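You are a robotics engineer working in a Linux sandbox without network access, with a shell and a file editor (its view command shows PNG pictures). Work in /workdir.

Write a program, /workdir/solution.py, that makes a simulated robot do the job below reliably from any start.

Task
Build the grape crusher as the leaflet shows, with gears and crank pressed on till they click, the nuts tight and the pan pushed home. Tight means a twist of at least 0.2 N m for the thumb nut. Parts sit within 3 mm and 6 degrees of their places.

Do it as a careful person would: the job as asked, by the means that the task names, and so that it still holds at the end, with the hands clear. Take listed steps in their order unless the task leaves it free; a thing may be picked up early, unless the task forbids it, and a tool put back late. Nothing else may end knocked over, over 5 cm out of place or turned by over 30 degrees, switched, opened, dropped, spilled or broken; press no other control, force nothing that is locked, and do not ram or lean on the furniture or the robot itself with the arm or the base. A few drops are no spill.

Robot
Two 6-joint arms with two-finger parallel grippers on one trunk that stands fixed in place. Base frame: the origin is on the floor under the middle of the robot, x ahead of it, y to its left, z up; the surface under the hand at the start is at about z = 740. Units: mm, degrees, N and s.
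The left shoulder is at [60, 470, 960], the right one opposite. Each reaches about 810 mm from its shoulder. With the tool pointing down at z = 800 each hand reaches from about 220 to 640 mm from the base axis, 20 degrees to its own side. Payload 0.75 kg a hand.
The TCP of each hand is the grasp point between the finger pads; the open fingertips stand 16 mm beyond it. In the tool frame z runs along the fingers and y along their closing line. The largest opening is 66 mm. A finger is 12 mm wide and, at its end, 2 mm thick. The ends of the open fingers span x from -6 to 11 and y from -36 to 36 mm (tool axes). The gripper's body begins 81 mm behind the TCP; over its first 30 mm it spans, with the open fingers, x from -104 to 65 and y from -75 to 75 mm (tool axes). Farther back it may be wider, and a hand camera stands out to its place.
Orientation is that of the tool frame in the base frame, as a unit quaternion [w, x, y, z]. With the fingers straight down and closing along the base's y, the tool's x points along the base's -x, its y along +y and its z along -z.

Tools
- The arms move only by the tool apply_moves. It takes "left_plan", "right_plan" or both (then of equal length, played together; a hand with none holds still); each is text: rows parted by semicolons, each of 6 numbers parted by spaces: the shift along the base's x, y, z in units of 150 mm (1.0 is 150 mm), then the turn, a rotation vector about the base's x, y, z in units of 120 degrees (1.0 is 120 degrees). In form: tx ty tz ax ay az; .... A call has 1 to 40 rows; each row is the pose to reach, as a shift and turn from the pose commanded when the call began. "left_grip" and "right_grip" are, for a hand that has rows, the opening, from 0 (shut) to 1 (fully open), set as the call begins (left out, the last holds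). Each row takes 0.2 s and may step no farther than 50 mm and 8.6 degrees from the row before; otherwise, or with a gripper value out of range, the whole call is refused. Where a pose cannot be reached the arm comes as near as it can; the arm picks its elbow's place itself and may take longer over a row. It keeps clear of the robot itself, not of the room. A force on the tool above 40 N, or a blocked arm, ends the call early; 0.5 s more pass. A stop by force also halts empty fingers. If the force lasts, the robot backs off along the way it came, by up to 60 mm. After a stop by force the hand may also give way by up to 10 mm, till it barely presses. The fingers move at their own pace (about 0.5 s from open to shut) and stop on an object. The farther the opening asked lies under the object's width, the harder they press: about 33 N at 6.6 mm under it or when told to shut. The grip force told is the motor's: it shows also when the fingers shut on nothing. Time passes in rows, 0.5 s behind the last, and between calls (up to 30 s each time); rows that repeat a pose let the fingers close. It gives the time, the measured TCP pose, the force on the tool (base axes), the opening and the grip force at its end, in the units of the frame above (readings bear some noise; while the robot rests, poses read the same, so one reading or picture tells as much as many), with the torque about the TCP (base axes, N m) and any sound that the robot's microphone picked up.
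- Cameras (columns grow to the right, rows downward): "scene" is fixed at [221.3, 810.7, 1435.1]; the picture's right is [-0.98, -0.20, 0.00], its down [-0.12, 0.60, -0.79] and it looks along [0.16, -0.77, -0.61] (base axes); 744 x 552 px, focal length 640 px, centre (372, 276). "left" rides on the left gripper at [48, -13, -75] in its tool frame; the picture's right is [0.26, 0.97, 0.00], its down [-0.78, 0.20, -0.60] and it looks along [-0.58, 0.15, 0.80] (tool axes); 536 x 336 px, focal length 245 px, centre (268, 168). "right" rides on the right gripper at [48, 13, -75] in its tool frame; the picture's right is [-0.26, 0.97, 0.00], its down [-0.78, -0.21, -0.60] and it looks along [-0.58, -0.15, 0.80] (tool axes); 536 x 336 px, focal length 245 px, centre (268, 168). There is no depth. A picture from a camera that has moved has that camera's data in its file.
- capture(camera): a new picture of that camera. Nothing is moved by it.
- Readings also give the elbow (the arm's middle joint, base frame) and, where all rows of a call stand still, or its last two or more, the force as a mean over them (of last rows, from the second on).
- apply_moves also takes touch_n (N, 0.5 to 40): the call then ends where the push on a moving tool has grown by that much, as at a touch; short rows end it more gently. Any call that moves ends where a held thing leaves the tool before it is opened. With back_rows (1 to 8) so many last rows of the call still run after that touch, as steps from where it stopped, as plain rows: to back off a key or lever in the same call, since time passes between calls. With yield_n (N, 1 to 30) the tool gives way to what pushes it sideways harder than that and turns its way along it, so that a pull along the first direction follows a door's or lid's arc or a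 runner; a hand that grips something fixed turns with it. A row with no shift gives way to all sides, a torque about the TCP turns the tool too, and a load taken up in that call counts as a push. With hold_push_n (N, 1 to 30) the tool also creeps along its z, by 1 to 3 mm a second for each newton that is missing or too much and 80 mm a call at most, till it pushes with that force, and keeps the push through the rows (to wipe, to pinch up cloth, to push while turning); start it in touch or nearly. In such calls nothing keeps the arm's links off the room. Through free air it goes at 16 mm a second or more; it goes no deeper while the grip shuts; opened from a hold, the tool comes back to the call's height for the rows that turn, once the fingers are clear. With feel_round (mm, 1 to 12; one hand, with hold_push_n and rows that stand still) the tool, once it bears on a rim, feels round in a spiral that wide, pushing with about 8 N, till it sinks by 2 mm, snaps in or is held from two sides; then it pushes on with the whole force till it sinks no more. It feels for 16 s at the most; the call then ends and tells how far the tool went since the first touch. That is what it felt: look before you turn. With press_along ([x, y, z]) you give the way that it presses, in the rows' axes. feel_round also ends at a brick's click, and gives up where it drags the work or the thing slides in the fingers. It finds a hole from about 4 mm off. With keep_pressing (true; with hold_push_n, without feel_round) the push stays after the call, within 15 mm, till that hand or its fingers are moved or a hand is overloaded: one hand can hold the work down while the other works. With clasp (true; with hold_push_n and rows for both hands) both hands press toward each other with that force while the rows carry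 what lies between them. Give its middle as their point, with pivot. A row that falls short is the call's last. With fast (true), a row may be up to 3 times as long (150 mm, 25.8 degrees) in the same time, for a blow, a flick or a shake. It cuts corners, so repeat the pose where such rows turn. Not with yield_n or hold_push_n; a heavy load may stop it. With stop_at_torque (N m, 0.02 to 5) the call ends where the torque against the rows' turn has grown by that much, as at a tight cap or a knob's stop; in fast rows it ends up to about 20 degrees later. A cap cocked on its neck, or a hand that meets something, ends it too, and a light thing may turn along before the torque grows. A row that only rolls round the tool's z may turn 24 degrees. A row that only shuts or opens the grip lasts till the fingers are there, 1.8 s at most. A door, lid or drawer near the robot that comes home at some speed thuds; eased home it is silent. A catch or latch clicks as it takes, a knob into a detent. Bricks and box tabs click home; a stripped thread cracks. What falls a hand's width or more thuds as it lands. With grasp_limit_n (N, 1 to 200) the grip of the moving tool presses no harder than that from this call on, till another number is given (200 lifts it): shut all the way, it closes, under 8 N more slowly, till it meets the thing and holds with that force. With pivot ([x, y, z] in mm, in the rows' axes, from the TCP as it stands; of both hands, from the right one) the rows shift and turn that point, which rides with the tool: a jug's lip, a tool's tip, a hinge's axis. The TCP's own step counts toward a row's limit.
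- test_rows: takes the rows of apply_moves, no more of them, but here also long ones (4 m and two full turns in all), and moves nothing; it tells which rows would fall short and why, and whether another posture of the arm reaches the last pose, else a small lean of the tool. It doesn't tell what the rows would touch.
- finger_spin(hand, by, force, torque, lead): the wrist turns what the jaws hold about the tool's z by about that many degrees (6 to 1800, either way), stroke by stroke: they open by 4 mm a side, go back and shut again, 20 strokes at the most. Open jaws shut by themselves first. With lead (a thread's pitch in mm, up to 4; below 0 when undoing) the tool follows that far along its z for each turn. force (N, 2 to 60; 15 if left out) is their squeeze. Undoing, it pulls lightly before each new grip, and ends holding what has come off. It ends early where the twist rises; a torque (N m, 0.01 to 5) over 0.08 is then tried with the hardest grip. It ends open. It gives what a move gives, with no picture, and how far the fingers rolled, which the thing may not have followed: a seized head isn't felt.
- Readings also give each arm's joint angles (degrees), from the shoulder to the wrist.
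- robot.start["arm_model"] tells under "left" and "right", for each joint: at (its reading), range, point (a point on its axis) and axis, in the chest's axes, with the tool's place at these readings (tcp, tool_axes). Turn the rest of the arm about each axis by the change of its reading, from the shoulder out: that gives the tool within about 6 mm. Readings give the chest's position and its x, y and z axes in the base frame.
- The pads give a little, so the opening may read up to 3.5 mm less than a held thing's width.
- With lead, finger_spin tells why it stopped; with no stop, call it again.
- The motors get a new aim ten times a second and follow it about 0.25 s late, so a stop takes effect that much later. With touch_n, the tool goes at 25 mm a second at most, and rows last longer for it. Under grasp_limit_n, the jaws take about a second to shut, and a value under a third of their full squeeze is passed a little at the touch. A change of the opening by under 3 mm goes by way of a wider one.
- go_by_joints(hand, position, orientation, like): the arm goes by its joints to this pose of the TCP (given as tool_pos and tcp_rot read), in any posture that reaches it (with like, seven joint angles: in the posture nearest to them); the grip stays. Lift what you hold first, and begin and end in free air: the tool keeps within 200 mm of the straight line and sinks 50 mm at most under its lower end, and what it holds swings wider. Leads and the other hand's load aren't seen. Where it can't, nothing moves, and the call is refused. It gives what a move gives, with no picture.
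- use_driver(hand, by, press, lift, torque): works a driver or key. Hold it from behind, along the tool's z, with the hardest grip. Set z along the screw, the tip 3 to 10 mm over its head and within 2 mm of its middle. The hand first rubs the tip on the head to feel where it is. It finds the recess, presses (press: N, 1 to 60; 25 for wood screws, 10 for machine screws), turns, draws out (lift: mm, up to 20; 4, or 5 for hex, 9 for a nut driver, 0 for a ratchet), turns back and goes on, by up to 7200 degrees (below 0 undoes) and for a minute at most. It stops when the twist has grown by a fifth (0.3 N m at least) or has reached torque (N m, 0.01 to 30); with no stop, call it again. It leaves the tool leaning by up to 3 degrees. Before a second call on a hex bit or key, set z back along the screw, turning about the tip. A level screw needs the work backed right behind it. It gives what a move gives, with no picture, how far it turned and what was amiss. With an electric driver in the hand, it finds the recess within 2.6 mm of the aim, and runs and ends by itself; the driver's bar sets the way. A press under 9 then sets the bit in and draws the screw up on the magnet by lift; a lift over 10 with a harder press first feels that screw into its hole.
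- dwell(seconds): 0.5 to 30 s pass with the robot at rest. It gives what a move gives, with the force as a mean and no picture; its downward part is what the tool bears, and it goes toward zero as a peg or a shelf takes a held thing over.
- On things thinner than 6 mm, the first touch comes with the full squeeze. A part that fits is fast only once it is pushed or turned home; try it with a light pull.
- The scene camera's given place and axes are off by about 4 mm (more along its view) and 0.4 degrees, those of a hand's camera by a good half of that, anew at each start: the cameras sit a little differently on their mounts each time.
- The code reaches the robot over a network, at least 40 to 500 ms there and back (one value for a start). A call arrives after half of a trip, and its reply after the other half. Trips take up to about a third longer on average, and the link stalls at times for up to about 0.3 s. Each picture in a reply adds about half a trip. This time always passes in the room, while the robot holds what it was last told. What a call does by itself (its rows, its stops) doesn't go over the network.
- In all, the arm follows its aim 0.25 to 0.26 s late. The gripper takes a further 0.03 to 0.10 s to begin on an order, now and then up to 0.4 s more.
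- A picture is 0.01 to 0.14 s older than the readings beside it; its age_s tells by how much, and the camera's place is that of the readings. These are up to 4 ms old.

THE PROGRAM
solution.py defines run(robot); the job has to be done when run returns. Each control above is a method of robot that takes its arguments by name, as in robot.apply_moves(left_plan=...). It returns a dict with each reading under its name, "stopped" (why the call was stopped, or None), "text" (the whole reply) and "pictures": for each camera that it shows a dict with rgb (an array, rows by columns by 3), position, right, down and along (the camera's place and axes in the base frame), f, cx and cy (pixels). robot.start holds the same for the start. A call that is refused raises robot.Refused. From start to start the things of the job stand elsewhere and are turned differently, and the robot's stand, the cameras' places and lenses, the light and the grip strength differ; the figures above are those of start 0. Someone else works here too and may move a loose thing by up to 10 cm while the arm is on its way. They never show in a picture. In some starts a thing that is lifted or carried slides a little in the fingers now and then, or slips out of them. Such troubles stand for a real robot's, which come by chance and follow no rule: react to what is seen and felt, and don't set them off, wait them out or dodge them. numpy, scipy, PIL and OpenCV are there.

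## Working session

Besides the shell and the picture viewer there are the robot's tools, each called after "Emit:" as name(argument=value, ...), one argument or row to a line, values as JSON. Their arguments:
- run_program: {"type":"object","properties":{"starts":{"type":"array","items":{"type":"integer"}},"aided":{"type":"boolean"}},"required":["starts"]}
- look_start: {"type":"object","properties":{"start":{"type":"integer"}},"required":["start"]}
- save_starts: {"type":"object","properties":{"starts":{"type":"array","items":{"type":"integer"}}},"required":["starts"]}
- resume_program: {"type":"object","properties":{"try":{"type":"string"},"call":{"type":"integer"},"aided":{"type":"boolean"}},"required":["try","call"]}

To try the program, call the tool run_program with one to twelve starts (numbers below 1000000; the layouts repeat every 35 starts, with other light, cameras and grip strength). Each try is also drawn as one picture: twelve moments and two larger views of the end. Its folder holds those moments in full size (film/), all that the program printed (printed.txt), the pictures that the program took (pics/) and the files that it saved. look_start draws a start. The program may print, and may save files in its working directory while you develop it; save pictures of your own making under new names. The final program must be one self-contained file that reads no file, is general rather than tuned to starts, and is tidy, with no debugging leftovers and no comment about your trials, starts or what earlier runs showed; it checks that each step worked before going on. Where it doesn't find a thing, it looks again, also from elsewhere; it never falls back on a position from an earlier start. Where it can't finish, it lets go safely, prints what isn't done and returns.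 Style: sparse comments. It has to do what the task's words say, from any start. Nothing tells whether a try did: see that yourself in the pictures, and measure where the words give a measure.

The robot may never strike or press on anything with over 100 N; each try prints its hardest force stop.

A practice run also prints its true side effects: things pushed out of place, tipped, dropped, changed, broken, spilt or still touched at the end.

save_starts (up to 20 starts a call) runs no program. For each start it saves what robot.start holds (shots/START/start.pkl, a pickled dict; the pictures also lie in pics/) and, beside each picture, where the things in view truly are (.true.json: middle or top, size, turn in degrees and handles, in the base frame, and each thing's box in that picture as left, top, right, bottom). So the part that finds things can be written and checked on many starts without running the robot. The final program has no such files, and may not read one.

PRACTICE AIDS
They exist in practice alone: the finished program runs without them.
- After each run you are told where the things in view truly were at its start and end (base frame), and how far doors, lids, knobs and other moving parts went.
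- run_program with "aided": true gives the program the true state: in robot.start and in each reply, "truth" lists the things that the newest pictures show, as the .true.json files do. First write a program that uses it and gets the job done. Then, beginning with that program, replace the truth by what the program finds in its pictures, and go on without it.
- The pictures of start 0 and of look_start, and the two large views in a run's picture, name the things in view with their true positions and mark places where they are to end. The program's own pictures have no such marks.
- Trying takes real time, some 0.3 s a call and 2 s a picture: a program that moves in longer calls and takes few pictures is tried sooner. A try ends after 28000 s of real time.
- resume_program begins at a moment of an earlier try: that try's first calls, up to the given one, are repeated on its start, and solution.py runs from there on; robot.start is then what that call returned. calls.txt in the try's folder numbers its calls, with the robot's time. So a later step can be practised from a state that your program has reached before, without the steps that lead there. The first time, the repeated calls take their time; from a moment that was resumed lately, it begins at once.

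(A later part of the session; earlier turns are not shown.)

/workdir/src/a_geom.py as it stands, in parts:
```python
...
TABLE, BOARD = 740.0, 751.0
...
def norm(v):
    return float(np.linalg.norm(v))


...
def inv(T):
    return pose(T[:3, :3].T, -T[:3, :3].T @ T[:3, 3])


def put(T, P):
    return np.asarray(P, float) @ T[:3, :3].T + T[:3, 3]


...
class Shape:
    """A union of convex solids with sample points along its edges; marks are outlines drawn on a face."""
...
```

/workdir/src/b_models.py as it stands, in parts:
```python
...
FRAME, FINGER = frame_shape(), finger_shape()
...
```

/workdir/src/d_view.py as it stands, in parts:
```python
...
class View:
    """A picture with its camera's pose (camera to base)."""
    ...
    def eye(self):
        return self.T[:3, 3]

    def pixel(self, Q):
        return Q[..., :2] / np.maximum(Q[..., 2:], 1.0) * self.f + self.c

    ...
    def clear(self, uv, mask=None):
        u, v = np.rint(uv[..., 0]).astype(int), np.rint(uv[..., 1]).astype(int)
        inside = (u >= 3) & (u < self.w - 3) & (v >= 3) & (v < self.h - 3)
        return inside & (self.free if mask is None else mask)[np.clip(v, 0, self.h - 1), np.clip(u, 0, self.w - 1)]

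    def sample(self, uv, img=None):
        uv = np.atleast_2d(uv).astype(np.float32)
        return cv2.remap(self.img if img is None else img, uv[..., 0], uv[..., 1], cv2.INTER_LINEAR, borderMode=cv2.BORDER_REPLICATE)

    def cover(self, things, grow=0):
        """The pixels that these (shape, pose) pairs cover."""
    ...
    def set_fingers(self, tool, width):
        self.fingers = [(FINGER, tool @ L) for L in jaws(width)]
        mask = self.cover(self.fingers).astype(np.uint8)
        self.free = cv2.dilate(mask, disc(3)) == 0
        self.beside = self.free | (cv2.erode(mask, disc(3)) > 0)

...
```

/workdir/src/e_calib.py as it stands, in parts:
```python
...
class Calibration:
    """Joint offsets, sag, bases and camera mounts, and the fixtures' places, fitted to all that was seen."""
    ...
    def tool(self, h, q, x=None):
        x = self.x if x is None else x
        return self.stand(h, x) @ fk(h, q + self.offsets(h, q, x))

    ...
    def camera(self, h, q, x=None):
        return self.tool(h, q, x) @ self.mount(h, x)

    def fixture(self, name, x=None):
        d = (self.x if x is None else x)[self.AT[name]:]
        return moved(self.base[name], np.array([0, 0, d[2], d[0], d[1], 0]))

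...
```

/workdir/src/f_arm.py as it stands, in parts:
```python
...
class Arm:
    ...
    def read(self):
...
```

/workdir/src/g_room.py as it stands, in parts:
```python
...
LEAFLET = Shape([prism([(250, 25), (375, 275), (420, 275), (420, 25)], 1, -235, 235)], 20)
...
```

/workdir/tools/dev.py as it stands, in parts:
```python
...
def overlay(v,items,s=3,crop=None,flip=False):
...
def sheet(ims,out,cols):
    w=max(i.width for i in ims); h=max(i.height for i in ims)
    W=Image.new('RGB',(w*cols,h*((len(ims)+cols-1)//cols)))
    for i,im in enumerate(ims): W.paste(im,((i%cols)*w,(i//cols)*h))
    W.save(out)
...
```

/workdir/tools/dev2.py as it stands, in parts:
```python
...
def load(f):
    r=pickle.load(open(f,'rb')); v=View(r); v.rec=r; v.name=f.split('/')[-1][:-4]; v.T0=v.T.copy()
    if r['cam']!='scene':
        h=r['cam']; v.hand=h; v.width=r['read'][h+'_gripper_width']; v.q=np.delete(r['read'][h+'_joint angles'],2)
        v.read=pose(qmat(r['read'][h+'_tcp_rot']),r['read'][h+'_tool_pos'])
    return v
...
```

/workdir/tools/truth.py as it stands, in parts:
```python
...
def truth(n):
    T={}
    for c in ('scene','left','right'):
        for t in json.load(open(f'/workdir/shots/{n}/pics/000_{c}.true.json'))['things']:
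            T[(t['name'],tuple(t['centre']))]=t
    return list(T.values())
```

```bash
cd /workdir && cat src/f_arm.py src/g_room.py
```

```text
# ---------------------------------------------------------------- moving an arm

class Link:
    """The robot's controls and its latest readings."""

    def __init__(self, robot):
        self.robot, self.last, self.arms, self.sounds = robot, robot.start, {}, ''

    def call(self, name, **options):
        reply = getattr(self.robot, name)(**options)
        if 'left_tool_pos' in reply:
            self.last = reply
            for arm in self.arms.values():
                arm.read()
        return reply


class Arm:
    """One arm. Each joint rests within a band of friction round its command; the bands are learnt as it moves."""

    def __init__(self, link, h, cal):
        self.link, self.h, self.cal = link, h, cal
        self.held = None
        self.read()
        self.aim, self.opening = self.q.copy(), 66.0
        self.lags = np.c_[np.zeros(6), [0, 1.8, 0.9, 0.2, 0.3, 0], np.ones(6)]
        self.vague = np.tile(np.diag([0.15, 0.4, 0.15]) ** 2, (6, 1, 1))
        self.dice = np.random.default_rng(0)

    def read(self):
        r, h = self.link.last, self.h
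        w, x, y, z = r[h + '_tcp_rot']
        T = pose(Rotation.from_quat([x, y, z, w]).as_matrix(), r[h + '_tool_pos'])
        q = np.delete(np.array(r[h + '_joint angles'], float), 2)
        weight = np.repeat([1 / 0.04, 1 / 0.12], 3)
        J = jacobian(h, q) * weight[:, None]
        self.q = q + np.linalg.solve(J.T @ J + np.eye(6) / 0.08 ** 2, J.T @ (gap(T, fk(h, q)) * weight))
        self.force, self.torque = np.array(r[h + '_force']), np.array(r[h + '_wrist_torque'])
        self.width = r[h + '_gripper_width']

    @property
    def T(self):
        return self.cal.tool(self.h, self.q)

    def joints(self, T):
        return self.cal.joints(self.h, T)

    def terms(self, q, way):
        lever = leverage(self.h, q)
        band = [0.35, 0.1, 0.15, 0.13, 0.13, 0.2] + np.abs(lever) * [0, 1, 0.4, 0, 0, 0]
        return np.c_[np.ones(6), lever, -band * way]

    def band(self, q):
        """The middle and the half width of the band, as reading minus command."""
        parts = self.terms(q, -1) * self.lags
        return parts[:, 0] + parts[:, 1], np.maximum(parts[:, 2], 0.02)

    def unsure(self, by):
        self.vague[:, 0, 0] += np.square(by)

    def set_posture(self, q):
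        """Goes to these joint commands, whatever the wrist's posture is now."""
        T = fk(self.h, q)
        x, y, z, w = Rotation.from_matrix(T[:3, :3]).as_quat().tolist()
        self.link.call('go_by_joints', hand=self.h, position=T[:3, 3].tolist(), orientation=[w, x, y, z], like=np.insert(q, 2, 0).tolist())
        self.aim = q.copy()

    def send(self, aims, grip=None, free=True, **options):
        """Plays joint commands as rows; returns why it stopped early, or None."""
        before = self.q
        if grip is not None:
            options[self.h + '_grip'], self.opening = float(np.clip(grip / 66, 0, 1)), grip
        for k in range(0, len(aims), 40):
            start = fk(self.h, self.aim)
            rows = np.array([gap(fk(self.h, q), start) for q in aims[k:k + 40]])
            options[self.h + '_plan'] = '; '.join(' '.join('%.6f' % v for v in np.r_[d[3:] / 150, d[:3] / 120]) for d in rows)
            reply = self.link.call('apply_moves', **options)
            self.aim = aims[k:k + 40][-1].copy()
            self.unsure(0.04 + 0.001 * min(norm(rows[-1, 3:]), 100) + (norm(rows[-1, :3]) > 1e-4) * np.array([0.05, 0.08, 0.15, 0.2, 0.2, 0.2]))
            stop = reply['stopped'] or ('out of reach' if 'out of reach' in reply['text'] else None)
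            if stop:
                self.aim = self.q.copy()
                self.unsure(0.8)
                return stop
        if free:
            self.learn(before, aims)
        return None

    def learn(self, before, aims):
        """Corrects the bands by where the joints came to rest."""
        middle, half = self.band(self.q)
        q, way, last = before, np.zeros(6), aims[-1]
        for aim in aims:
            new = np.clip(q, aim + middle - half, aim + middle + half)
            dragged = np.abs(new - q) > 0.01
            q, way, last = new, np.where(dragged, np.sign(new - q), way), np.where(dragged, aim, last)
        went = self.q - before
        moving = np.abs(went) > 0.11
        way = np.where((way == 0) & moving, np.sign(went), way)
        for j, f in enumerate(self.terms(self.q, way)):
            surprise = self.q[j] - last[j] - f @ self.lags[j]
            if way[j] and (moving[j] or surprise * way[j] < 0):
                gain = self.vague[j] @ f / (f @ self.vague[j] @ f + 0.1 ** 2)
                self.lags[j] += gain * surprise
                self.vague[j] -= np.outer(gain, f @ self.vague[j])

    def rows(self, marks, step):
        """Cuts a path through joint commands into rows of at most step mm."""
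        out, last = [], self.aim
        for q in marks:
            size = np.abs(q - last).max()
            probe = [fk(self.h, last + (q - last) * t) for t in np.linspace(0, 1, 2 + int(size / 15))]
            gaps = np.array([gap(a, b) for a, b in zip(probe[1:], probe)]) * (len(probe) - 1)
            turn, shift = np.linalg.norm(gaps.reshape(-1, 2, 3), axis=2).max(0)
            n = max(1, math.ceil(max(shift / step, turn / 8, size / 14)))
            out += [last + (q - last) * (i + 1) / n for i in range(n)]
            last = q
        return out

    def follow(self, path, step=45.0, **options):
        """Moves the joints through the path, each command leading its joint across the band."""
        last, marks = self.q, []
        for n, q in enumerate(path):
            way, size = np.clip((q - last) / 0.05, -1, 1), np.abs(q - last).max()
            shares = ([0.4 / size] if n == 0 and size > 1 else []) + [1 - d / size for d in (2.5, 0.6) if n == len(path) - 1 and size > 2 * d]
            for share in shares + [1]:
                middle, half = self.band(last + (q - last) * share)
                marks.append(last + (q - last) * share - middle + half * way)
            last = q
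        return self.send(self.rows(marks, step), **options)

    def line(self, T, pace=10.0, start=None):
        """The joints along the straight way to T."""
        start = self.T if start is None else start
        d = gap(T, start)
        n = max(1, math.ceil(max(norm(d[3:]) / pace, norm(d[:3]) / (pace / 2))))
        path = [self.joints(moved(start, d * i / n)) for i in range(n + 1)]
        if np.abs(np.diff(path, axis=0)).max() > 60:
            raise Trouble('the wrist would have to flip')
        return path[1:]

    def shift(self, to, point=(0, 0, 0), along=Z, pace=3.0, start=None, **options):
        """Brings a point of the tool straight to a place by rows without a turn, which the arm follows best.

        Each row is the one that misses least over draws of the bands; a miss along one way counts less."""
        q = self.q if start is None else start
        first = self.cal.tool(self.h, q)
        origin, command, aim, aims = put(first, point), fk(self.h, self.aim), self.aim, []
        draws = self.lags + np.einsum('jab,njb->nja', np.linalg.cholesky(self.vague), self.dice.normal(size=(16, 6, 3)))
        low, high = ((self.terms(q, way) * draws).sum(2) for way in (1, -1))
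        low, high, Q = np.minimum(low, q - aim + 0.03), np.maximum(high, q - aim - 0.03), np.tile(q, (16, 1))
        W = np.diag([0.3] * 3 + [1.0] * 3)
        W[3:, 3:] -= 0.65 * np.outer(along, along)
        n = max(1, math.ceil(norm(to - origin) / pace))
        for i in range(n):
            T, J, K = self.cal.tool(self.h, q), jacobian(self.h, q), np.linalg.inv(jacobian(self.h, aim))[:, 3:]
            J[3:] += np.cross(J[:3].T, T[:3, :3] @ point).T * math.pi / 180
            need = np.r_[gap(first, T)[:3], origin + (to - origin) * (i + 1) / n - put(T, point)]
            best = need[3:]
            for size in (9, 4, 1.5, 0.6, 0.2):
                U = best + self.dice.normal(size=(300, 3)) * size * (np.arange(300) > 0)[:, None]
                A = (aim + U @ K.T)[:, None]
                miss = ((np.clip(Q, A + low, A + high) - q) @ J.T - need) @ W
                best = U[((miss ** 2).sum(2).mean(1) + 0.0005 * ((U - need[3:]) ** 2).sum(1)).argmin()]
            m = max(1, math.ceil(norm(best) / (pace + 2)))
            aims += [ik(self.h, shifted(command, best * (k + 1) / m)) for k in range(m)]
            command, aim = shifted(command, best), aims[-1]
            if not np.isfinite(aim).all():
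                raise Trouble('a pose is out of reach')
            Q = np.clip(Q, aim + low, aim + high)
            q = Q.mean(0)
        self.meant = q
        return self.send(aims, **options)

    def settle(self, T, point=(0, 0, 0), within=0.4, along=Z, tries=7):
        """Corrects in small steps till a point of the tool is where the pose T has it, less exactly along one way."""
        for n in range(tries):
            miss, turn = put(T, point) - put(self.T, point), norm(gap(T, self.T)[:3])
            if norm(miss - 0.7 * along * (miss @ along)) < within and (turn < 1.3 or n > 2):
                return True
            if self.follow([self.joints(T)]) if turn > 1.3 and n <= 2 else self.shift(put(T, point), point, along):
                return False
        return False

    def grip(self, width, rows=1, **options):
        return self.send([self.aim] * rows, grip=width, free=False, **options)


# ---------------------------------------------------------------- the work place

def hand_shapes(h):
    blade = FINGER.solids[0].copy()
    blade[:4] = [(x, y, 16) for x in (9.5, -4) for y in (0, 2)]
    body = [box(-18, 18, -75, 75, -98, -73), box(-24, 24, -26, 26, -130, -98), box(-36, 36, -36, 36, -235, -125),
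            prism([(-104, -88), (-62, -100), (-20, -115), (-20, -140), (-108, -122)], 1, -23, 23),
            put(nominal_mount(h), box(-9, 9, -9, 9, -19, -1))]
    return Shape([blade] + FINGER.solids[1:], 3), Shape(body, 7)


HANDS = {h: hand_shapes(h) for h in SIDE}
LEAFLET = Shape([prism([(250, 25), (375, 275), (420, 275), (420, 25)], 1, -235, 235)], 20)
PARKED = np.array([-12, -42, 130, 0, 85, 0.0])
ON_BOARDS = {'short roller': ('roller board', at(0, 0, 36)), 'long roller': ('roller board', at(0, -70, 36)),
             'yellow gear': ('roller board', at(42.5, -136.1, 55.3)), 'red gear': ('roller board', at(42.5, -200.1, 55.3)),
             'crank': ('hopper board', at(12.6, 0, 80.5))}


class Thing:
    """Something on the table; its pose is kept relative to a fixture if it has an anchor."""

    def __init__(self, cal, kind, shape, local, anchor=None, state='fixed'):
        self.cal, self.kind, self.shape, self.local, self.anchor, self.state = cal, kind, shape, local, anchor, state

    @property
    def T(self):
        return self.cal.fixture(self.anchor) @ self.local if self.anchor else self.local

    def put_at(self, T, anchor=None):
        self.anchor, self.local = anchor, inv(self.cal.fixture(anchor)) @ T if anchor else T


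def leaning(azimuth, tilt, roll):
    """The tool's axes when it points down, tilted toward an azimuth."""
    return rot(rot(Z, azimuth) @ -Y, tilt) @ rot(Z, azimuth + roll) @ DOWN


class Bench:
    """What stands where, and how the hands get about and look."""

    def __init__(self, robot):
        self.link, self.cal, self.things = Link(robot), Calibration(), []
        self.arms = self.link.arms = {h: Arm(self.link, h, self.cal) for h in SIDE}

    def add(self, kind, shape, local, anchor=None, state='fixed'):
        self.things.append(Thing(self.cal, kind, shape, local, anchor, state))
        return self.things[-1]

    def around(self, *skip):
        return [(t.shape, t.T) for t in self.things if t.state != 'held' and t not in skip]

    def ground(self, P):
        """The height of the table or the board under each point."""
        z = np.full(np.shape(P)[:-1], TABLE)
        for t in self.things:
            if t.kind.endswith('board'):
                Q = put(inv(t.T), P)[..., :2]
                z[((Q > t.shape.low[:2]) & (Q < t.shape.high[:2])).all(-1)] = TABLE + 10.5
        return z

    @staticmethod
    def gap_to(shape, T, others, enough):
        enough = min(enough, put(T, shape.V)[:, 2].min() - TABLE)
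        for other, U in others:
            enough = apart(shape, T, other, U, enough)
        return enough

    def room(self, h, T, width, others, enough=8.0):
        """The free space round a hand; its body needs more of it than its fingers."""
        finger, body = HANDS[h]
        enough = self.gap_to(body, T, others, enough + 4) - 4
        for L in jaws(width):
            enough = self.gap_to(finger, T @ L, others, enough)
        return enough

    def way_is_clear(self, arm, marks, others):
        def room(T):
            free = self.room(arm.h, T, arm.width, others, 16)
            return self.gap_to(arm.held.shape, T @ arm.hold, others, free) if arm.held else free

        ends = [self.cal.tool(arm.h, q) for q in (marks[0], marks[-1])]
        rooms = [room(T) for T in ends]
        for a, b in zip(marks, marks[1:]):
            for share in np.linspace(0, 1, 2 + int(np.abs(b - a).max() / 2.5))[1:]:
                T = self.cal.tool(arm.h, a + (b - a) * share)
                if room(T) < min(15, *(r - 1.5 + 0.2 * norm(T[:3, 3] - E[:3, 3]) for r, E in zip(rooms, ends))):
                    return False
        return True

    def travel(self, arm, goal, step=45.0):
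        """Goes to a pose or to joint angles by a way that is clear of everything known."""
        for other in self.arms.values():
            if other is not arm and np.abs(other.q - PARKED).max() > 8:
                self.route(other, PARKED, 45.0)
        self.route(arm, arm.joints(goal) if goal.ndim == 2 else goal, step)

    def route(self, arm, goal, step):
        def lifts(q):
            T = self.cal.tool(arm.h, q)
            found = [[]]
            for up, back in ((0, 60), (50, 0), (60, 50), (120, 0), (130, 50), (210, 40)):
                via = self.cal.roughly(arm.h, shifted(T, Z * up - T[:3, 2] * back))
                if np.isfinite(strain(via)) and np.abs(via - q).max() < 70:
                    found.append([via])
            return found

        high = np.array([(arm.q[0] + goal[0]) / 2, -25, 95, 0, 80, (arm.q[5] + goal[5]) / 2])
        routes = [[arm.q] + a + middle + b + [goal] for a in lifts(arm.q) for b in lifts(goal) for middle in ([], [high])]
        routes.sort(key=lambda r: np.abs(np.diff(r, axis=0) * [1, 1, 1, 0.5, 0.5, 0.3]).max(1).sum() + 3 * len(r))
        others = self.around()
        for marks in routes:
            if self.way_is_clear(arm, marks, others):
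                stop = arm.follow(marks[1:], step)
                if stop:
                    raise Trouble('the %s arm was stopped on its way: %s' % (arm.h, stop))
                return
        raise Trouble('the %s arm finds no free way' % arm.h)

    # ------------------------------------------------------------ looking

    def view_of(self, arm, picture):
        view = View(picture)
        view.hand, view.q, view.T = arm.h, arm.q.copy(), self.cal.camera(arm.h, arm.q)
        view.set_fingers(arm.T, arm.width)
        return view

    def snap(self, arm, calibrate=True):
        view = self.view_of(arm, self.link.call('capture', camera=arm.h)['pictures'][arm.h])
        if calibrate and not arm.held:
            self.calibrate(view)
        return view

    def refresh(self, *views):
        for view in views:
            view.place(self.cal.camera(view.hand, view.q))

    def calibrate(self, view, names=tuple(FIXTURES)):
        """Fits the fixtures that a view shows, and learns from them."""
        taken = False
        for thing in self.things:
            if thing.kind in names:
                self.refresh(view)
                T, doubt = self.cal.expect(view, thing.kind)
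                others = self.around(thing)
                sight = Sight(view, thing.shape, T, others)
                if len(sight.i) > 40 and sight.lines(T)[3].sum() > 250:
                    fit = locate(view, thing.shape, T, doubt, others, spread(0.12, 0.3) if thing.kind == 'frame' else spread(0.4, 1.5))
                    if fit.support > 0.6 and fit.strain < 30:
                        self.cal.add(view, thing.kind, fit)
                        taken = True
        self.refresh(view)
        return taken

    def viewpoints(self, h, point, distance):
        """Tool poses that show a point over the fingertips, with their joints and what they cost."""
        x, y, _ = point - shoulder(h)
        outward = math.degrees(math.atan2(y, x))
        R = [leaning(outward + a, tilt, roll) for tilt in (0, 18, 34, 50) for a in ((-70, -35, 0, 35, 70) if tilt else (0,))
             for roll in range(-135, 181, 45)]
        spot = self.cal.mount(h)[:3, 3] + unit([-0.29, -0.06 * SIDE[h], 1]) * distance
        T = np.array([pose(r, point - r @ spot) for r in R])
        q = self.cal.roughly(h, T)
        return T, q, strain(q) + np.abs((q - self.arms[h].q) * [1, 1, 1, 0.6, 0.6, 0.5]).max(1) / 90

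    def look_at(self, point, distance, arms=None, unlike=(), skip=(), slope=55, size=12):
        """Takes a picture of a point, from another side than the views that it shall be unlike."""
        others, options = self.around(*skip), []
        rim = point + np.array([[0, 0, 0], [1, 0, 0], [-1, 0, 0], [0, 1, 0], [0, -1, 0]]) * size
        for arm in arms or self.arms.values():
            for T, q, cost in zip(*self.viewpoints(arm.h, point, distance)):
                if np.isfinite(cost):
                    eye = put(T, self.cal.mount(arm.h)[:3, 3])
                    cost += ((angle(point - eye, -Z) - 90 + slope) / 25) ** 2
                    cost += sum(3 * max(1 - angle(point - eye, point - v.eye) / 40, 0) for v in unlike)
                    options.append((cost, arm, T, eye))
        best = None
        for cost, arm, T, eye in sorted(options, key=lambda o: o[0]):
            if best and cost > best[0]:
                break
            if self.room(arm.h, T, 66, self.around(), 20) > 14:
                cost += 4 * np.any([shape.hides(put(inv(U), eye), put(inv(U), rim)) for shape, U in others] or [[False]], 0).mean()
                if not best or cost < best[0]:
                    best = cost, arm, T
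        if not best:
            raise Trouble('no hand can look at a place')
        _, arm, T = best
        self.travel(arm, T)
        if arm.opening < 60 and not arm.held:
            arm.grip(66)
        return self.snap(arm)
```

```bash
cd /workdir && cat src/h_find.py src/x_dev.py src/t4.py tools/dev2.py tools/mont.py tools/truth.py; ls runs shots; ls runs/016_start1 | head -80
```

```text
# ---------------------------------------------------------------- finding things

CELLS = np.array([(x, y, TABLE + 12) for x in range(260, 780, 25) for y in range(-660, 530, 25) if math.hypot(x - 60, abs(y) - 470) < 750])


class Finder(Bench):
    """Finds the fixtures and the loose parts."""

    def begin(self):
        for h, arm in self.arms.items():
            fit_fingers(self.view_of(arm, self.link.last['pictures'][h]), self.cal, arm.width)
        for arm in self.arms.values():
            arm.set_posture(arm.q)
        self.views = []
        self.find_frame()
        self.survey()

    def find_frame(self):
        for h, y in (('left', -20), ('right', -80), ('left', 150), ('right', -250)):
            view = self.look_at(np.array([480, y, TABLE + 50]), 380, [self.arms[h]], slope=35)
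            r, g, b = np.moveaxis(view.img, 2, 0)
            pixels = np.stack(np.meshgrid(np.arange(view.w), np.arange(view.h)), -1)
            green = (g > 1.15 * r + 3) & (g > 1.1 * b + 3) & view.free & (view.on_plane(pixels, TABLE + 50)[..., 0] < 700)
            n, labels, stats, middles = cv2.connectedComponentsWithStats(cv2.morphologyEx(green.astype(np.uint8), cv2.MORPH_CLOSE, disc(2)))
            if n < 2 or stats[1:, 4].max() < 2500:
                continue
            middle = view.on_plane(middles[1 + stats[1:, 4].argmax()], TABLE + 50)
            T = at(middle[0], middle[1], TABLE)
            for _ in range(4):
                T = shifted(T, middle - view.on_plane(pixels[view.cover([(FRAME, T)]) & view.free].mean(0), TABLE + 50))
            self.cal.base['frame'] = T
            self.frame = self.add('frame', FRAME, np.eye(4), 'frame')
            if self.calibrate(view):
                break
            self.things.remove(self.frame)
        else:
            raise Trouble('the frame is not found')
        self.add('leaflet', LEAFLET, np.eye(4), 'frame')
        self.views.append(view)
        for arm in sorted(self.arms.values(), key=lambda a: a.h != h):
            views = [view] if arm.h == h else []
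            while len(views) < 3:
                views.append(self.look_at(put(self.frame.T, [0, 0, 80]), 360 - 55 * len(views), [arm], views, [self.frame]))
                self.views.append(views[-1])

    def survey(self):
        """Takes pictures till the whole table has been in sight."""
        need = np.ones(len(CELLS))
        for view in self.views:
            need[self.shown(view)] *= 0.3
        for arm in sorted(self.arms.values(), key=lambda a: -np.abs(a.q - PARKED).max()):
            mine = CELLS[:, 1] * SIDE[arm.h] < self.frame.T[1, 3] * SIDE[arm.h] + 40
            points = CELLS[mine][arm.dice.permutation(mine.sum())[:30]]
            T, q = (np.concatenate(a) for a in zip(*(self.viewpoints(arm.h, p, 330)[:2] for p in points)))
            keep = np.isfinite(strain(q)) & (T[:, 2, 3] > TABLE + 190)
            T, q = T[keep], q[keep]
            model = [v for v in self.views if v.hand == arm.h][0]
            eyes = T @ self.cal.mount(arm.h)
            sees = np.array([self.shown(model, E, False) for E in eyes])
            while True:
                gain = sees @ (need * mine)
                worth = gain / (1.5 + strain(q) + np.abs((q - arm.q) * [1, 1, 1, 0.6, 0.6, 0.5]).max(1) / 60)
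                top = [k for k in np.argsort(-worth)[:15] if self.room(arm.h, T[k], 66, self.around(), 30) > 25]
                if not top or (need[mine] == 1).mean() < 0.02 or gain.max() < 12:
                    break
                k = max(top, key=lambda k: worth[k] / max(gain[k], 1) * (self.shown(model, eyes[k]) @ (need * mine)))
                self.travel(arm, T[k])
                self.views.append(self.snap(arm))
                need[self.shown(self.views[-1])] *= 0.1
                sees[k] = False

    def shown(self, view, eye=None, hiding=True):
        """Which cells of the table a view shows well, or would show from another place."""
        eye = view.T if eye is None else eye
        Q = put(inv(eye), CELLS)
        far = np.linalg.norm(Q, axis=1)
        ok = view.clear(view.pixel(Q * [1.06, 1.1, 1])) & view.clear(view.pixel(Q)) & (Q[:, 2] > 50) & (Q[:, 2] < 390) & (eye[2, 3] - TABLE > 0.5 * far)
        for shape, T in self.around() if hiding else ():
            ok[ok] = ~shape.hides(put(inv(T), eye[:3, 3]), put(inv(T), CELLS[ok] + Z * 6))
        return ok

import pickle, time as _time
_LOG = open('log.txt', 'w')
def say(*a):
    _LOG.write(' '.join(np.array2string(np.asarray(x), precision=2, suppress_small=True) if isinstance(x, np.ndarray) else '%.2f' % x if isinstance(x, float) else str(x) for x in a) + '\n'); _LOG.flush()
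_N = [0]
TRUTH = {}
_snap, _call = Bench.view_of, Link.call
def _view_of(self, arm, picture):
    v = _snap(self, arm, picture); v.n = _N[0]; _N[0] += 1
    pickle.dump(dict(pic={k: picture[k] for k in ('position', 'right', 'down', 'along', 'f', 'cx', 'cy')}, rgb=cv2.imencode('.png', v.rgb[..., ::-1])[1], hand=arm.h, q=arm.q, width=arm.width, x=self.cal.x.copy(), base=dict(self.cal.base),
        things=[(t.kind, t.state, t.T) for t in self.things], hold=(arm.held.kind, arm.hold) if arm.held else None, time=self.link.last['time'], truth=self.link.truth), open('v%03d.pkl' % v.n, 'wb'))
    say('  view', v.n, arm.h, 't', float(self.link.last['time']), 'call', self.link.n)
    return v
Bench.view_of = _view_of
Link.n, Link.truth = 0, None
def _linkcall(self, name, **k):
    r = _call(self, name, **k); self.n += 1
    if 'truth' in r: self.truth = r['truth']
    if r.get('stopped'): say('  STOP', name, r['stopped'])
    return r
Link.call = _linkcall
_add = Calibration.add
def _caladd(self, view, name, fit):
    T = self.expect(view, name)[0]; _add(self, view, name, fit)
    say('    cal', name, 'sup', float(fit.support), 'size', int(fit.size), 'strain', float(fit.strain), gap(fit.T, T))
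Calibration.add = _caladd

def run(robot):
    b = Finder(robot); t0 = _time.process_time()
    b.begin()
    say('surveyed', len(b.views), 'cpu', _time.process_time() - t0, b.frame.T[:3, 3], b.cal.x[:44])
    pickle.dump((b.cal.x, b.cal.cov, b.cal.seen, b.cal.base), open('cal.pkl', 'wb'))
import pickle,sys,os,glob,time
sys.path.insert(0,'/workdir/tools')
for _f in sorted(glob.glob('/workdir/src/[a-k]_*.py')): exec(compile(open(_f).read(),_f,'exec'))
from PIL import Image, ImageDraw
from scipy.optimize import least_squares
np.set_printoptions(precision=2,suppress=True,linewidth=170)
def qmat(q): return Rotation.from_quat([q[1],q[2],q[3],q[0]]).as_matrix()
def load(f):
    r=pickle.load(open(f,'rb')); v=View(r); v.rec=r; v.name=f.split('/')[-1][:-4]; v.T0=v.T.copy()
    if r['cam']!='scene':
        h=r['cam']; v.hand=h; v.width=r['read'][h+'_gripper_width']; v.q=np.delete(r['read'][h+'_joint angles'],2)
        v.read=pose(qmat(r['read'][h+'_tcp_rot']),r['read'][h+'_tool_pos'])
    return v
_s=open('/workdir/tools/dev.py').read()
exec(_s[_s.index('def overlay'):_s.index('def quickmask')]); exec(_s[_s.index('def multifit'):])
def crop_at(v,items,P,half,s):
    u,w=np.rint(v.project(P)).astype(int); return overlay(v,items,s,(u-half,w-half,u+half,w+half),v.w==536)
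def shapefit(build,P0,views,T,sched,fixed=(),step=2,pw=.3,doubt=None,slack=(.15,.4),others=(),verbose=True):
    "build(p)->(solids,marks); one pose, per-view slack"
    ks=[k for k in P0 if k not in fixed]; p=dict(P0); T0=T.copy(); K=len(ks); off=np.zeros((len(views),6))
    L=np.linalg.inv(spread(5,5) if doubt is None else doubt); S=np.linalg.inv(spread(*slack))
    for sg in sched:
        so,mk=build(p); sh=Shape(so,step,mk)
        def pts(x):
            q=dict(p); q.update(zip(ks,x)); so,mk=build(q); V=np.vstack(list(so)+[m for m,_ in mk]); return V[sh.a]*(1-sh.t)+V[sh.b]*sh.t
        x0=np.array([p[k] for k in ks],float); dP=np.array([(pts(x0+.01*e)-sh.P)/.01 for e in np.eye(K)]).reshape(K,len(sh.P),3)
        N=K+6+6*len(views); H=np.zeros((N,N)); g=np.zeros(N); rs=[]
        for j,v in enumerate(views):
            U=moved(T,off[j]); s=Sight(v,sh,U,others); b=slice(K+6+6*j,K+12+6*j); H[b,b]+=S; g[b]-=S@off[j]
            if len(s.i)<5: rs.append(0); continue
            Q,uv,n,size=s.lines(U); e,tr=nearest_edge(*find_edges(v,uv,n,max(3,round(2.5*sg))),sg)
            a=(np.c_[n,-(n*Q[:,:2]).sum(1)/Q[:,2]]*v.f/Q[:,2:])@v.T[:3,:3].T
            Jp=np.hstack([np.cross(sh.P[s.i]@U[:3,:3].T,a)*math.pi/180,a]); Jk=np.einsum('kni,ni->nk',dP[:,s.i],a@U[:3,:3])
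            J=np.hstack([Jk,Jp,Jp]); w=tr*np.minimum(size,14)*np.where(s.outline,1,.6)/(8*sg**2); ix=np.r_[np.arange(K+6),K+6+6*j+np.arange(6)]
            H[np.ix_(ix,ix)]+=J.T@(J*w[:,None]); g[ix]+=J.T@(w*e); rs.append(tr@size/size.sum())
        H[:K,:K]+=np.eye(K)*pw**2*(1 if sg<3.5 else 10); H[K:K+6,K:K+6]+=L; g[K:K+6]+=L@gap(T0,T)
        dx=np.linalg.solve(H,g)
        for k,d_ in zip(ks,dx): p[k]+=d_
        T=moved(T,dx[K:K+6]); off+=dx[K+6:].reshape(-1,6)
    if verbose: print({k:round(float(v),1) for k,v in p.items()},np.array(rs),gap(T,T0))
    so,mk=build(p); return p,Shape(so,step,mk),[moved(T,d) for d in off],T
def getter(p): return lambda s:[p[k] for k in s.split()]
SCH=(6,5,4,4,3,3,2,2,1.5,1.5,1,1,.8,.8,.7,.7,.7)
import sys
from PIL import Image, ImageDraw
# usage: mont.py out scale cols flip files...
o=sys.argv[1]; s=float(sys.argv[2]); cols=int(sys.argv[3]); flip=int(sys.argv[4]); fs=sys.argv[5:]
ims=[]
for f in fs:
    im=Image.open(f).convert('RGB')
    if flip and im.width==536: im=im.rotate(180)
    im=im.resize((int(im.width*s),int(im.height*s)),Image.LANCZOS)
    ImageDraw.Draw(im).text((3,3),f.split('/')[-1],fill=(255,0,255))
    ims.append(im)
w=max(i.width for i in ims); h=max(i.height for i in ims)
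W=Image.new('RGB',(w*cols,h*((len(ims)+cols-1)//cols)))
for i,im in enumerate(ims): W.paste(im,((i%cols)*w,(i//cols)*h))
W.save(o)
import json,glob
def truth(n):
    T={}
    for c in ('scene','left','right'):
        for t in json.load(open(f'/workdir/shots/{n}/pics/000_{c}.true.json'))['things']:
            T[(t['name'],tuple(t['centre']))]=t
    return list(T.values())
runs:
003_start22
004_start0
005_start0
006_start0
007_start1
007_start2
007_start3
007_start4
008_start1
008_start15
008_start4
009_start0
010_start0
010_start1
011_start0
011_start1
012_start1
013_start0
014_start0
014_start2
015_start0
015_start3
016_start1
016_start6

shots:
0
1
10
11
12
13
14
15
16
17
18
19
2
20
21
22
23
24
25
26
27
28
29
3
30
31
32
33
34
4
5
6
7
8
9
cal.pkl
calls.txt
film
film.png
log.txt
pics
printed.txt
solution.py
v000.pkl
v001.pkl
v002.pkl
v003.pkl
v004.pkl
v005.pkl
v006.pkl
v007.pkl
v008.pkl
v009.pkl
v010.pkl
v011.pkl
v012.pkl
v013.pkl
v014.pkl
v015.pkl
v016.pkl
v017.pkl
v018.pkl
v019.pkl
v020.pkl
v021.pkl
v022.pkl
v023.pkl
v024.pkl
v025.pkl
v026.pkl
v027.pkl
v028.pkl
v029.pkl
v030.pkl
v031.pkl
v032.pkl
v033.pkl
v034.pkl
v035.pkl
v036.pkl
v037.pkl
v038.pkl
v039.pkl
v040.pkl
v041.pkl
v042.pkl
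v043.pkl
v044.pkl
v045.pkl
v046.pkl
v047.pkl
v048.pkl
v049.pkl
v050.pkl
v051.pkl
v052.pkl
```

View /workdir/start0/pics/000_scene.png

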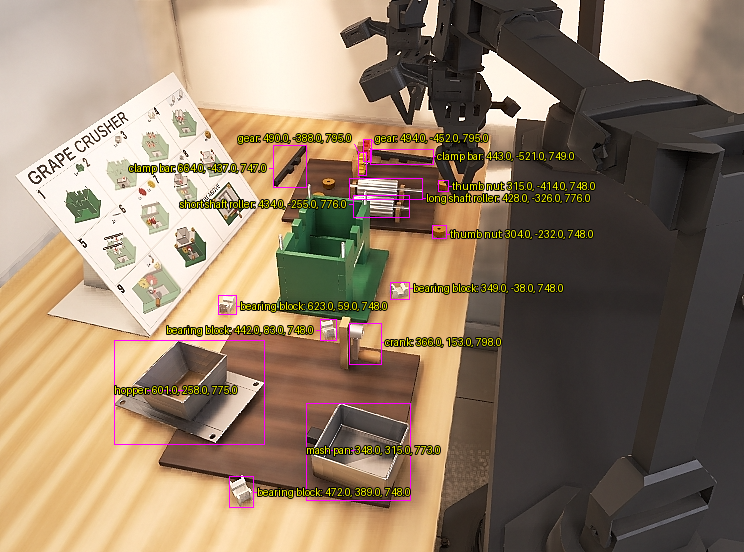

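```bash
cd /workdir && sed -n '/^def overlay/,/^def quickmask/p' tools/dev.py; cat >> tools/dev2.py <<'EOF'

def loadv(f, cal=None):
    "a view saved by x_dev; cal = the calibration to place it with (else the one at the time)"
    r=pickle.load(open(f,'rb')); pic=dict(r['pic'],rgb=cv2.imdecode(r['rgb'],1)[...,::-1]); v=View(pic); v.rec=r; v.name=f.split('/')[-1][:-4]
    v.hand,v.q,v.width=r['hand'],r['q'],r['width']
    if cal is None:
        cal=Calibration(); cal.x=r['x']; cal.base=r['base']
    v.cal=cal; v.T=cal.camera(v.hand,v.q); v.set_fingers(cal.tool(v.hand,v.q),v.width); return v
def loadcal(d):
    c=Calibration(); c.x,c.cov,c.seen,c.base=pickle.load(open(d+'/cal.pkl','rb')); return c
EOF
cat > tools/d1.py <<'EOF'
exec(open('/workdir/tools/dev2.py').read())
d=sys.argv[1]; c=loadcal(d)
vs=[loadv(f,c) for f in sorted(glob.glob(d+'/v*.pkl'))][2:18]
ims=[Image.fromarray(v.rgb).rotate(180).resize((402,252)) for v in vs]
W=Image.new('RGB',(402*4,252*4))
for i,im in enumerate(ims): W.paste(im,(i%4*402,i//4*252))
W.save('/workdir/v/a.png')
print(vs[-1].rec['truth'][:3])
EOF
python3 tools/d1.py runs/016_start6
```

```text
def overlay(v,items,s=3,crop=None,flip=False):
    im=Image.fromarray(v.rgb).resize((v.w*s,v.h*s),Image.BICUBIC); d=ImageDraw.Draw(im)
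    for sh,T in items:
        C=inv(v.T)@T; i,o=sh.seen(inv(C)[:3,3])
        a=v.pixel(put(C,sh.P[i]-sh.T[i]*sh.length[i,None]*.25)); b=v.pixel(put(C,sh.P[i]+sh.T[i]*sh.length[i,None]*.25))
        ok=v.clear(a)
        for p,q,k in zip((a+.5)*s-.5,(b+.5)*s-.5,ok): d.line((*p,*q),fill=(255,0,255) if k else (0,200,255))
    if crop is not None: im=im.crop([int(x*s) for x in crop])
    return im.rotate(180) if flip else im
def sheet(ims,out,cols):
    w=max(i.width for i in ims); h=max(i.height for i in ims)
    W=Image.new('RGB',(w*cols,h*((len(ims)+cols-1)//cols)))
    for i,im in enumerate(ims): W.paste(im,((i%cols)*w,(i//cols)*h))
    W.save(out)
def quickmask(vs):
[{'name': 'mash pan', 'centre': [373.0, 262.0, 773.0], 'size': [89.0, 124.0, 44.0], 'yaw': -66.0, 'tilt': 0, 'foot_top_z': [751.0, 795.0]}, {'name': 'bearing block', 'centre': [399.0, -106.0, 748.0], 'size': [28.0, 18.0, 17.0], 'yaw': -114.0, 'tilt': 0, 'foot_top_z': [740.0, 757.0]}, {'name': 'bearing block', 'centre': [313.0, 117.0, 748.0], 'size': [28.0, 18.0, 17.0], 'yaw': 6.0, 'tilt': 0, 'foot_top_z': [740.0, 757.0]}]
```

View /workdir/v/a.png

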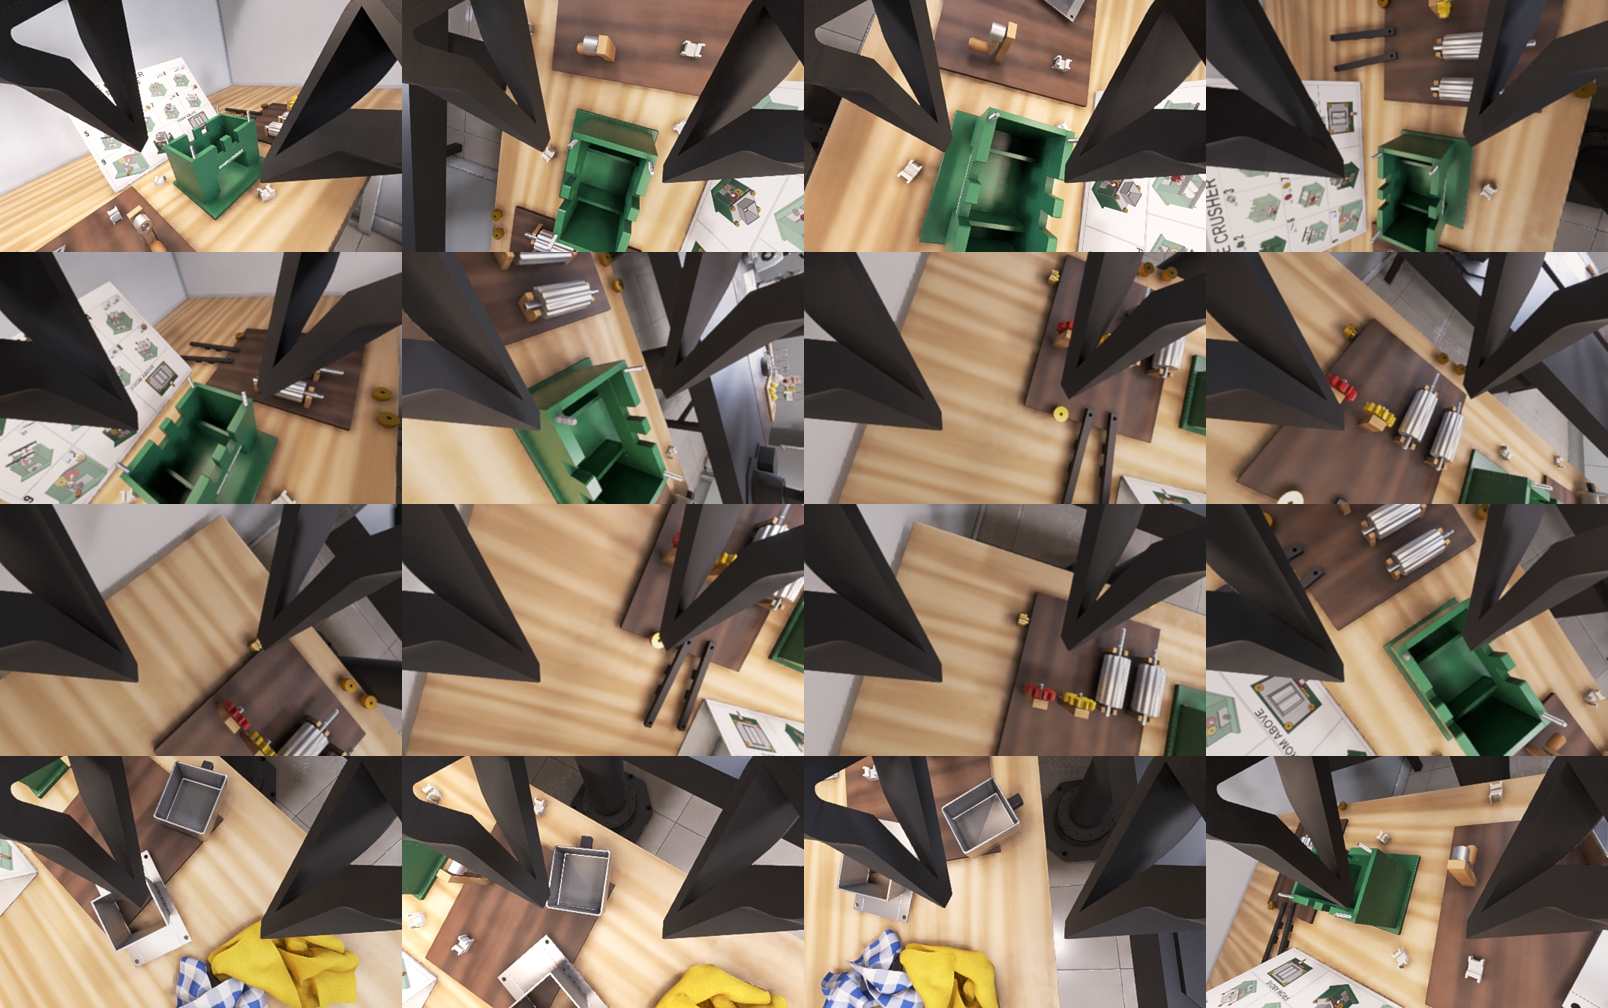

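```bash
cd /workdir && cat > tools/d2.py <<'EOF'
exec(open('/workdir/tools/dev2.py').read())
d=sys.argv[1]; c=loadcal(d)
vs=[loadv(f,c) for f in sorted(glob.glob(d+'/v*.pkl'))][2:22]
G=np.stack(np.meshgrid(np.arange(240,800,3.),np.arange(-700,560,3.),TABLE+10,indexing='ij'),-1)[:,:,0]
F=c.fixture('frame'); things=[(FRAME,F),(LEAFLET,F)]
acc=np.zeros(G.shape); wt=np.zeros(G.shape[:2])
for v in vs:
    Q=put(inv(v.T),G); uv=v.pixel(Q); far=np.linalg.norm(Q,axis=2)
    ok=v.clear(uv,v.free&~v.cover(things,3))&(Q[...,2]>50)
    w=ok*((v.eye[2]-TABLE)/far)**3*(300/far)**2
    col=v.sample(uv); acc+=col*w[...,None]; wt+=w
    t=col[ok]; t=t[(t[:,0]>1.25*t[:,2])]
    print(v.name,v.hand,ok.sum(),np.percentile(t,[20,50,80,90],axis=0).round().astype(int).tolist())
im=(acc/np.maximum(wt,1e-6)[...,None])[::-1,::-1]
Image.fromarray(im.clip(0,255).astype(np.uint8)).resize((im.shape[1]*3,im.shape[0]*3),Image.BICUBIC).save(sys.argv[2])
EOF
python3 tools/d2.py runs/016_start6 v/a.png; python3 tools/d2.py runs/016_start1 v/b.png | head -8; python3 tools/mont.py v/c.png 1 1 0 v/a.png v/b.png
```

```text
v002 left 22045 [[149, 108, 87], [204, 165, 125], [244, 211, 163], [249, 220, 177]]
v003 left 16098 [[125, 94, 81], [182, 140, 101], [218, 185, 140], [226, 196, 155]]
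v004 left 13948 [[128, 95, 83], [179, 135, 100], [233, 198, 152], [240, 209, 166]]
v005 right 20540 [[90, 67, 57], [169, 130, 96], [195, 162, 122], [201, 170, 132]]
v006 right 20962 [[81, 59, 48], [162, 122, 89], [181, 141, 105], [191, 152, 113]]
v007 right 13084 [[101, 75, 60], [187, 149, 111], [211, 182, 152], [219, 194, 163]]
v008 right 18840 [[115, 88, 78], [186, 151, 113], [200, 171, 137], [211, 183, 149]]
v009 right 25108 [[101, 77, 66], [168, 131, 101], [206, 176, 142], [215, 190, 160]]
v010 right 16315 [[88, 69, 62], [169, 133, 99], [183, 153, 121], [187, 159, 127]]
v011 right 17328 [[127, 98, 86], [203, 166, 124], [222, 190, 152], [237, 209, 169]]
v012 right 17935 [[88, 67, 59], [168, 131, 97], [190, 159, 125], [199, 168, 136]]
v013 right 15581 [[89, 66, 56], [178, 140, 105], [210, 181, 143], [216, 190, 156]]
v014 left 18707 [[137, 102, 75], [220, 190, 144], [231, 205, 168], [234, 209, 175]]
v015 left 17442 [[149, 111, 89], [205, 166, 112], [246, 217, 176], [253, 226, 187]]
v016 left 17648 [[172, 134, 80], [228, 195, 146], [238, 211, 175], [242, 217, 183]]
v017 left 29903 [[139, 103, 83], [184, 145, 108], [210, 176, 133], [223, 192, 149]]
v018 left 16467 [[130, 97, 75], [211, 173, 98], [240, 210, 170], [244, 218, 183]]
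v002 left 25316 [[80, 56, 41], [157, 122, 83], [191, 155, 106], [208, 172, 117]]
v003 left 15507 [[151, 114, 75], [186, 148, 98], [204, 170, 116], [210, 178, 123]]
v004 left 11514 [[115, 87, 59], [137, 105, 73], [164, 127, 86], [181, 143, 94]]
v005 right 19165 [[72, 54, 41], [155, 119, 80], [183, 150, 103], [192, 159, 110]]
v006 right 20017 [[73, 54, 41], [150, 116, 79], [173, 140, 97], [186, 154, 107]]
v007 right 15752 [[87, 69, 54], [141, 112, 82], [176, 144, 109], [194, 164, 117]]
v008 right 17751 [[86, 67, 54], [168, 132, 91], [189, 158, 110], [197, 169, 120]]
v009 right 11748 [[65, 52, 42], [106, 77, 54], [163, 129, 91], [171, 140, 100]]
```

View /workdir/v/c.png

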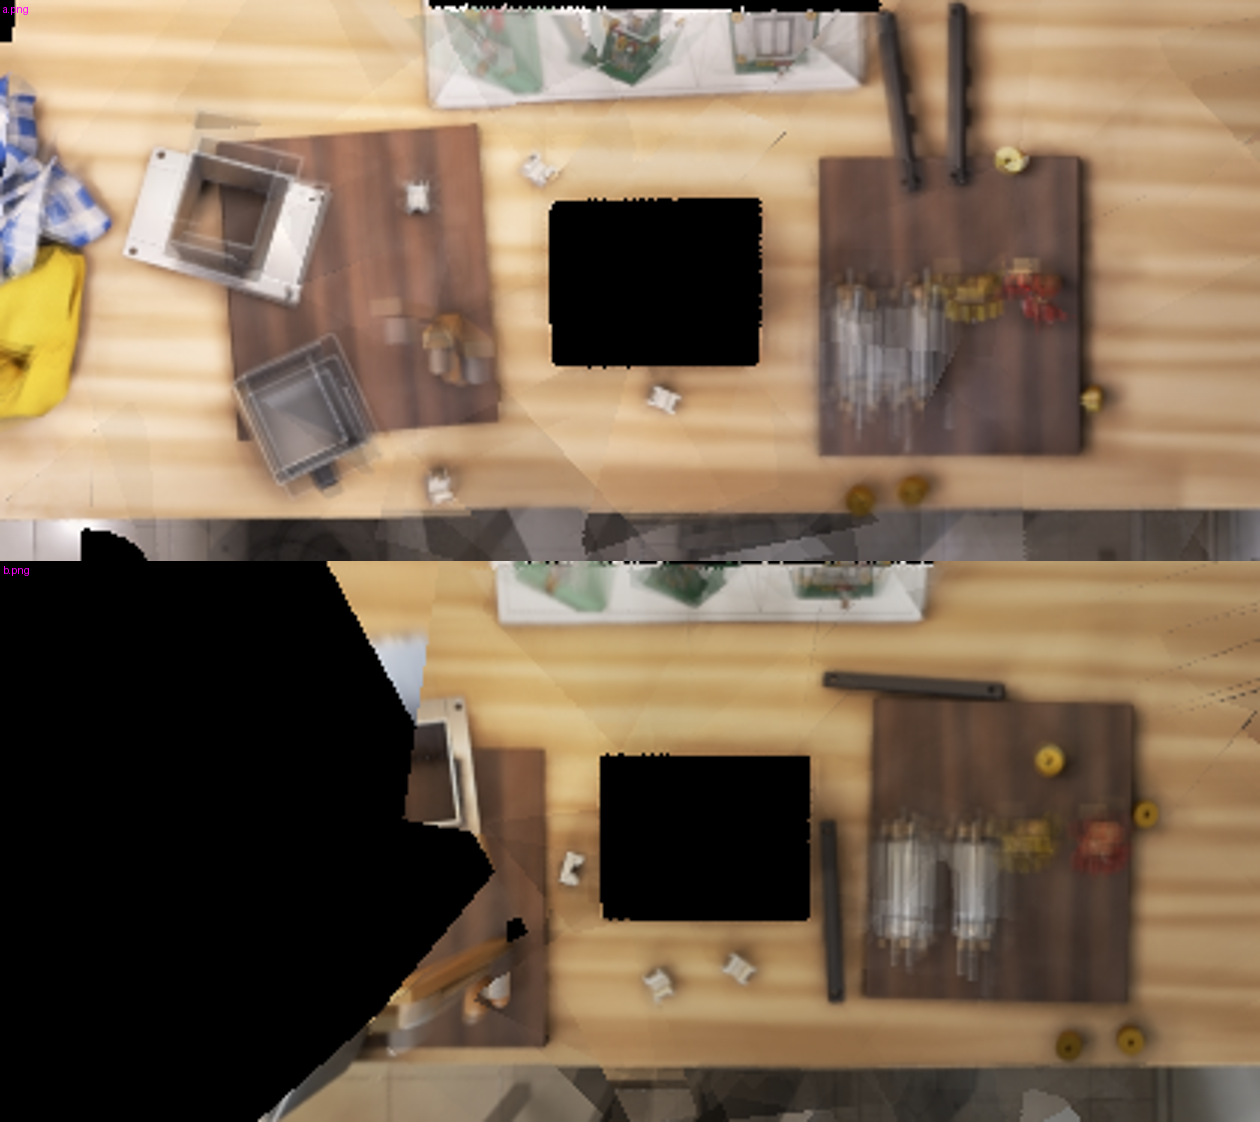

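```bash
cd /workdir && cat > tools/d3.py <<'EOF'
exec(open('/workdir/tools/dev2.py').read())
from truth import truth
names=set()
for n in range(35):
    T=truth(n); names|={t['name'] for t in T}
print(names)
ims=[]
for d in ('runs/016_start6','runs/016_start1'):
    c=loadcal(d); F=c.fixture('frame'); print(F[:3,3])
    vs=[loadv(f,c) for f in sorted(glob.glob(d+'/v*.pkl'))[:8]]
    for k in (2,5,6): ims.append(overlay(vs[k],[(Shape(LEAFLET.solids,6),F)],1,None,True))
sheet(ims,'v/a.png',3)
EOF
python3 tools/d3.py
```

```text
{'bearing block', 'crank', 'gear', 'thumb nut', 'clamp bar', 'long shaft roller', 'mash pan', 'short shaft roller', 'hopper'}
[529.77 -98.   740.  ]
[ 535.29 -147.07  740.  ]
```

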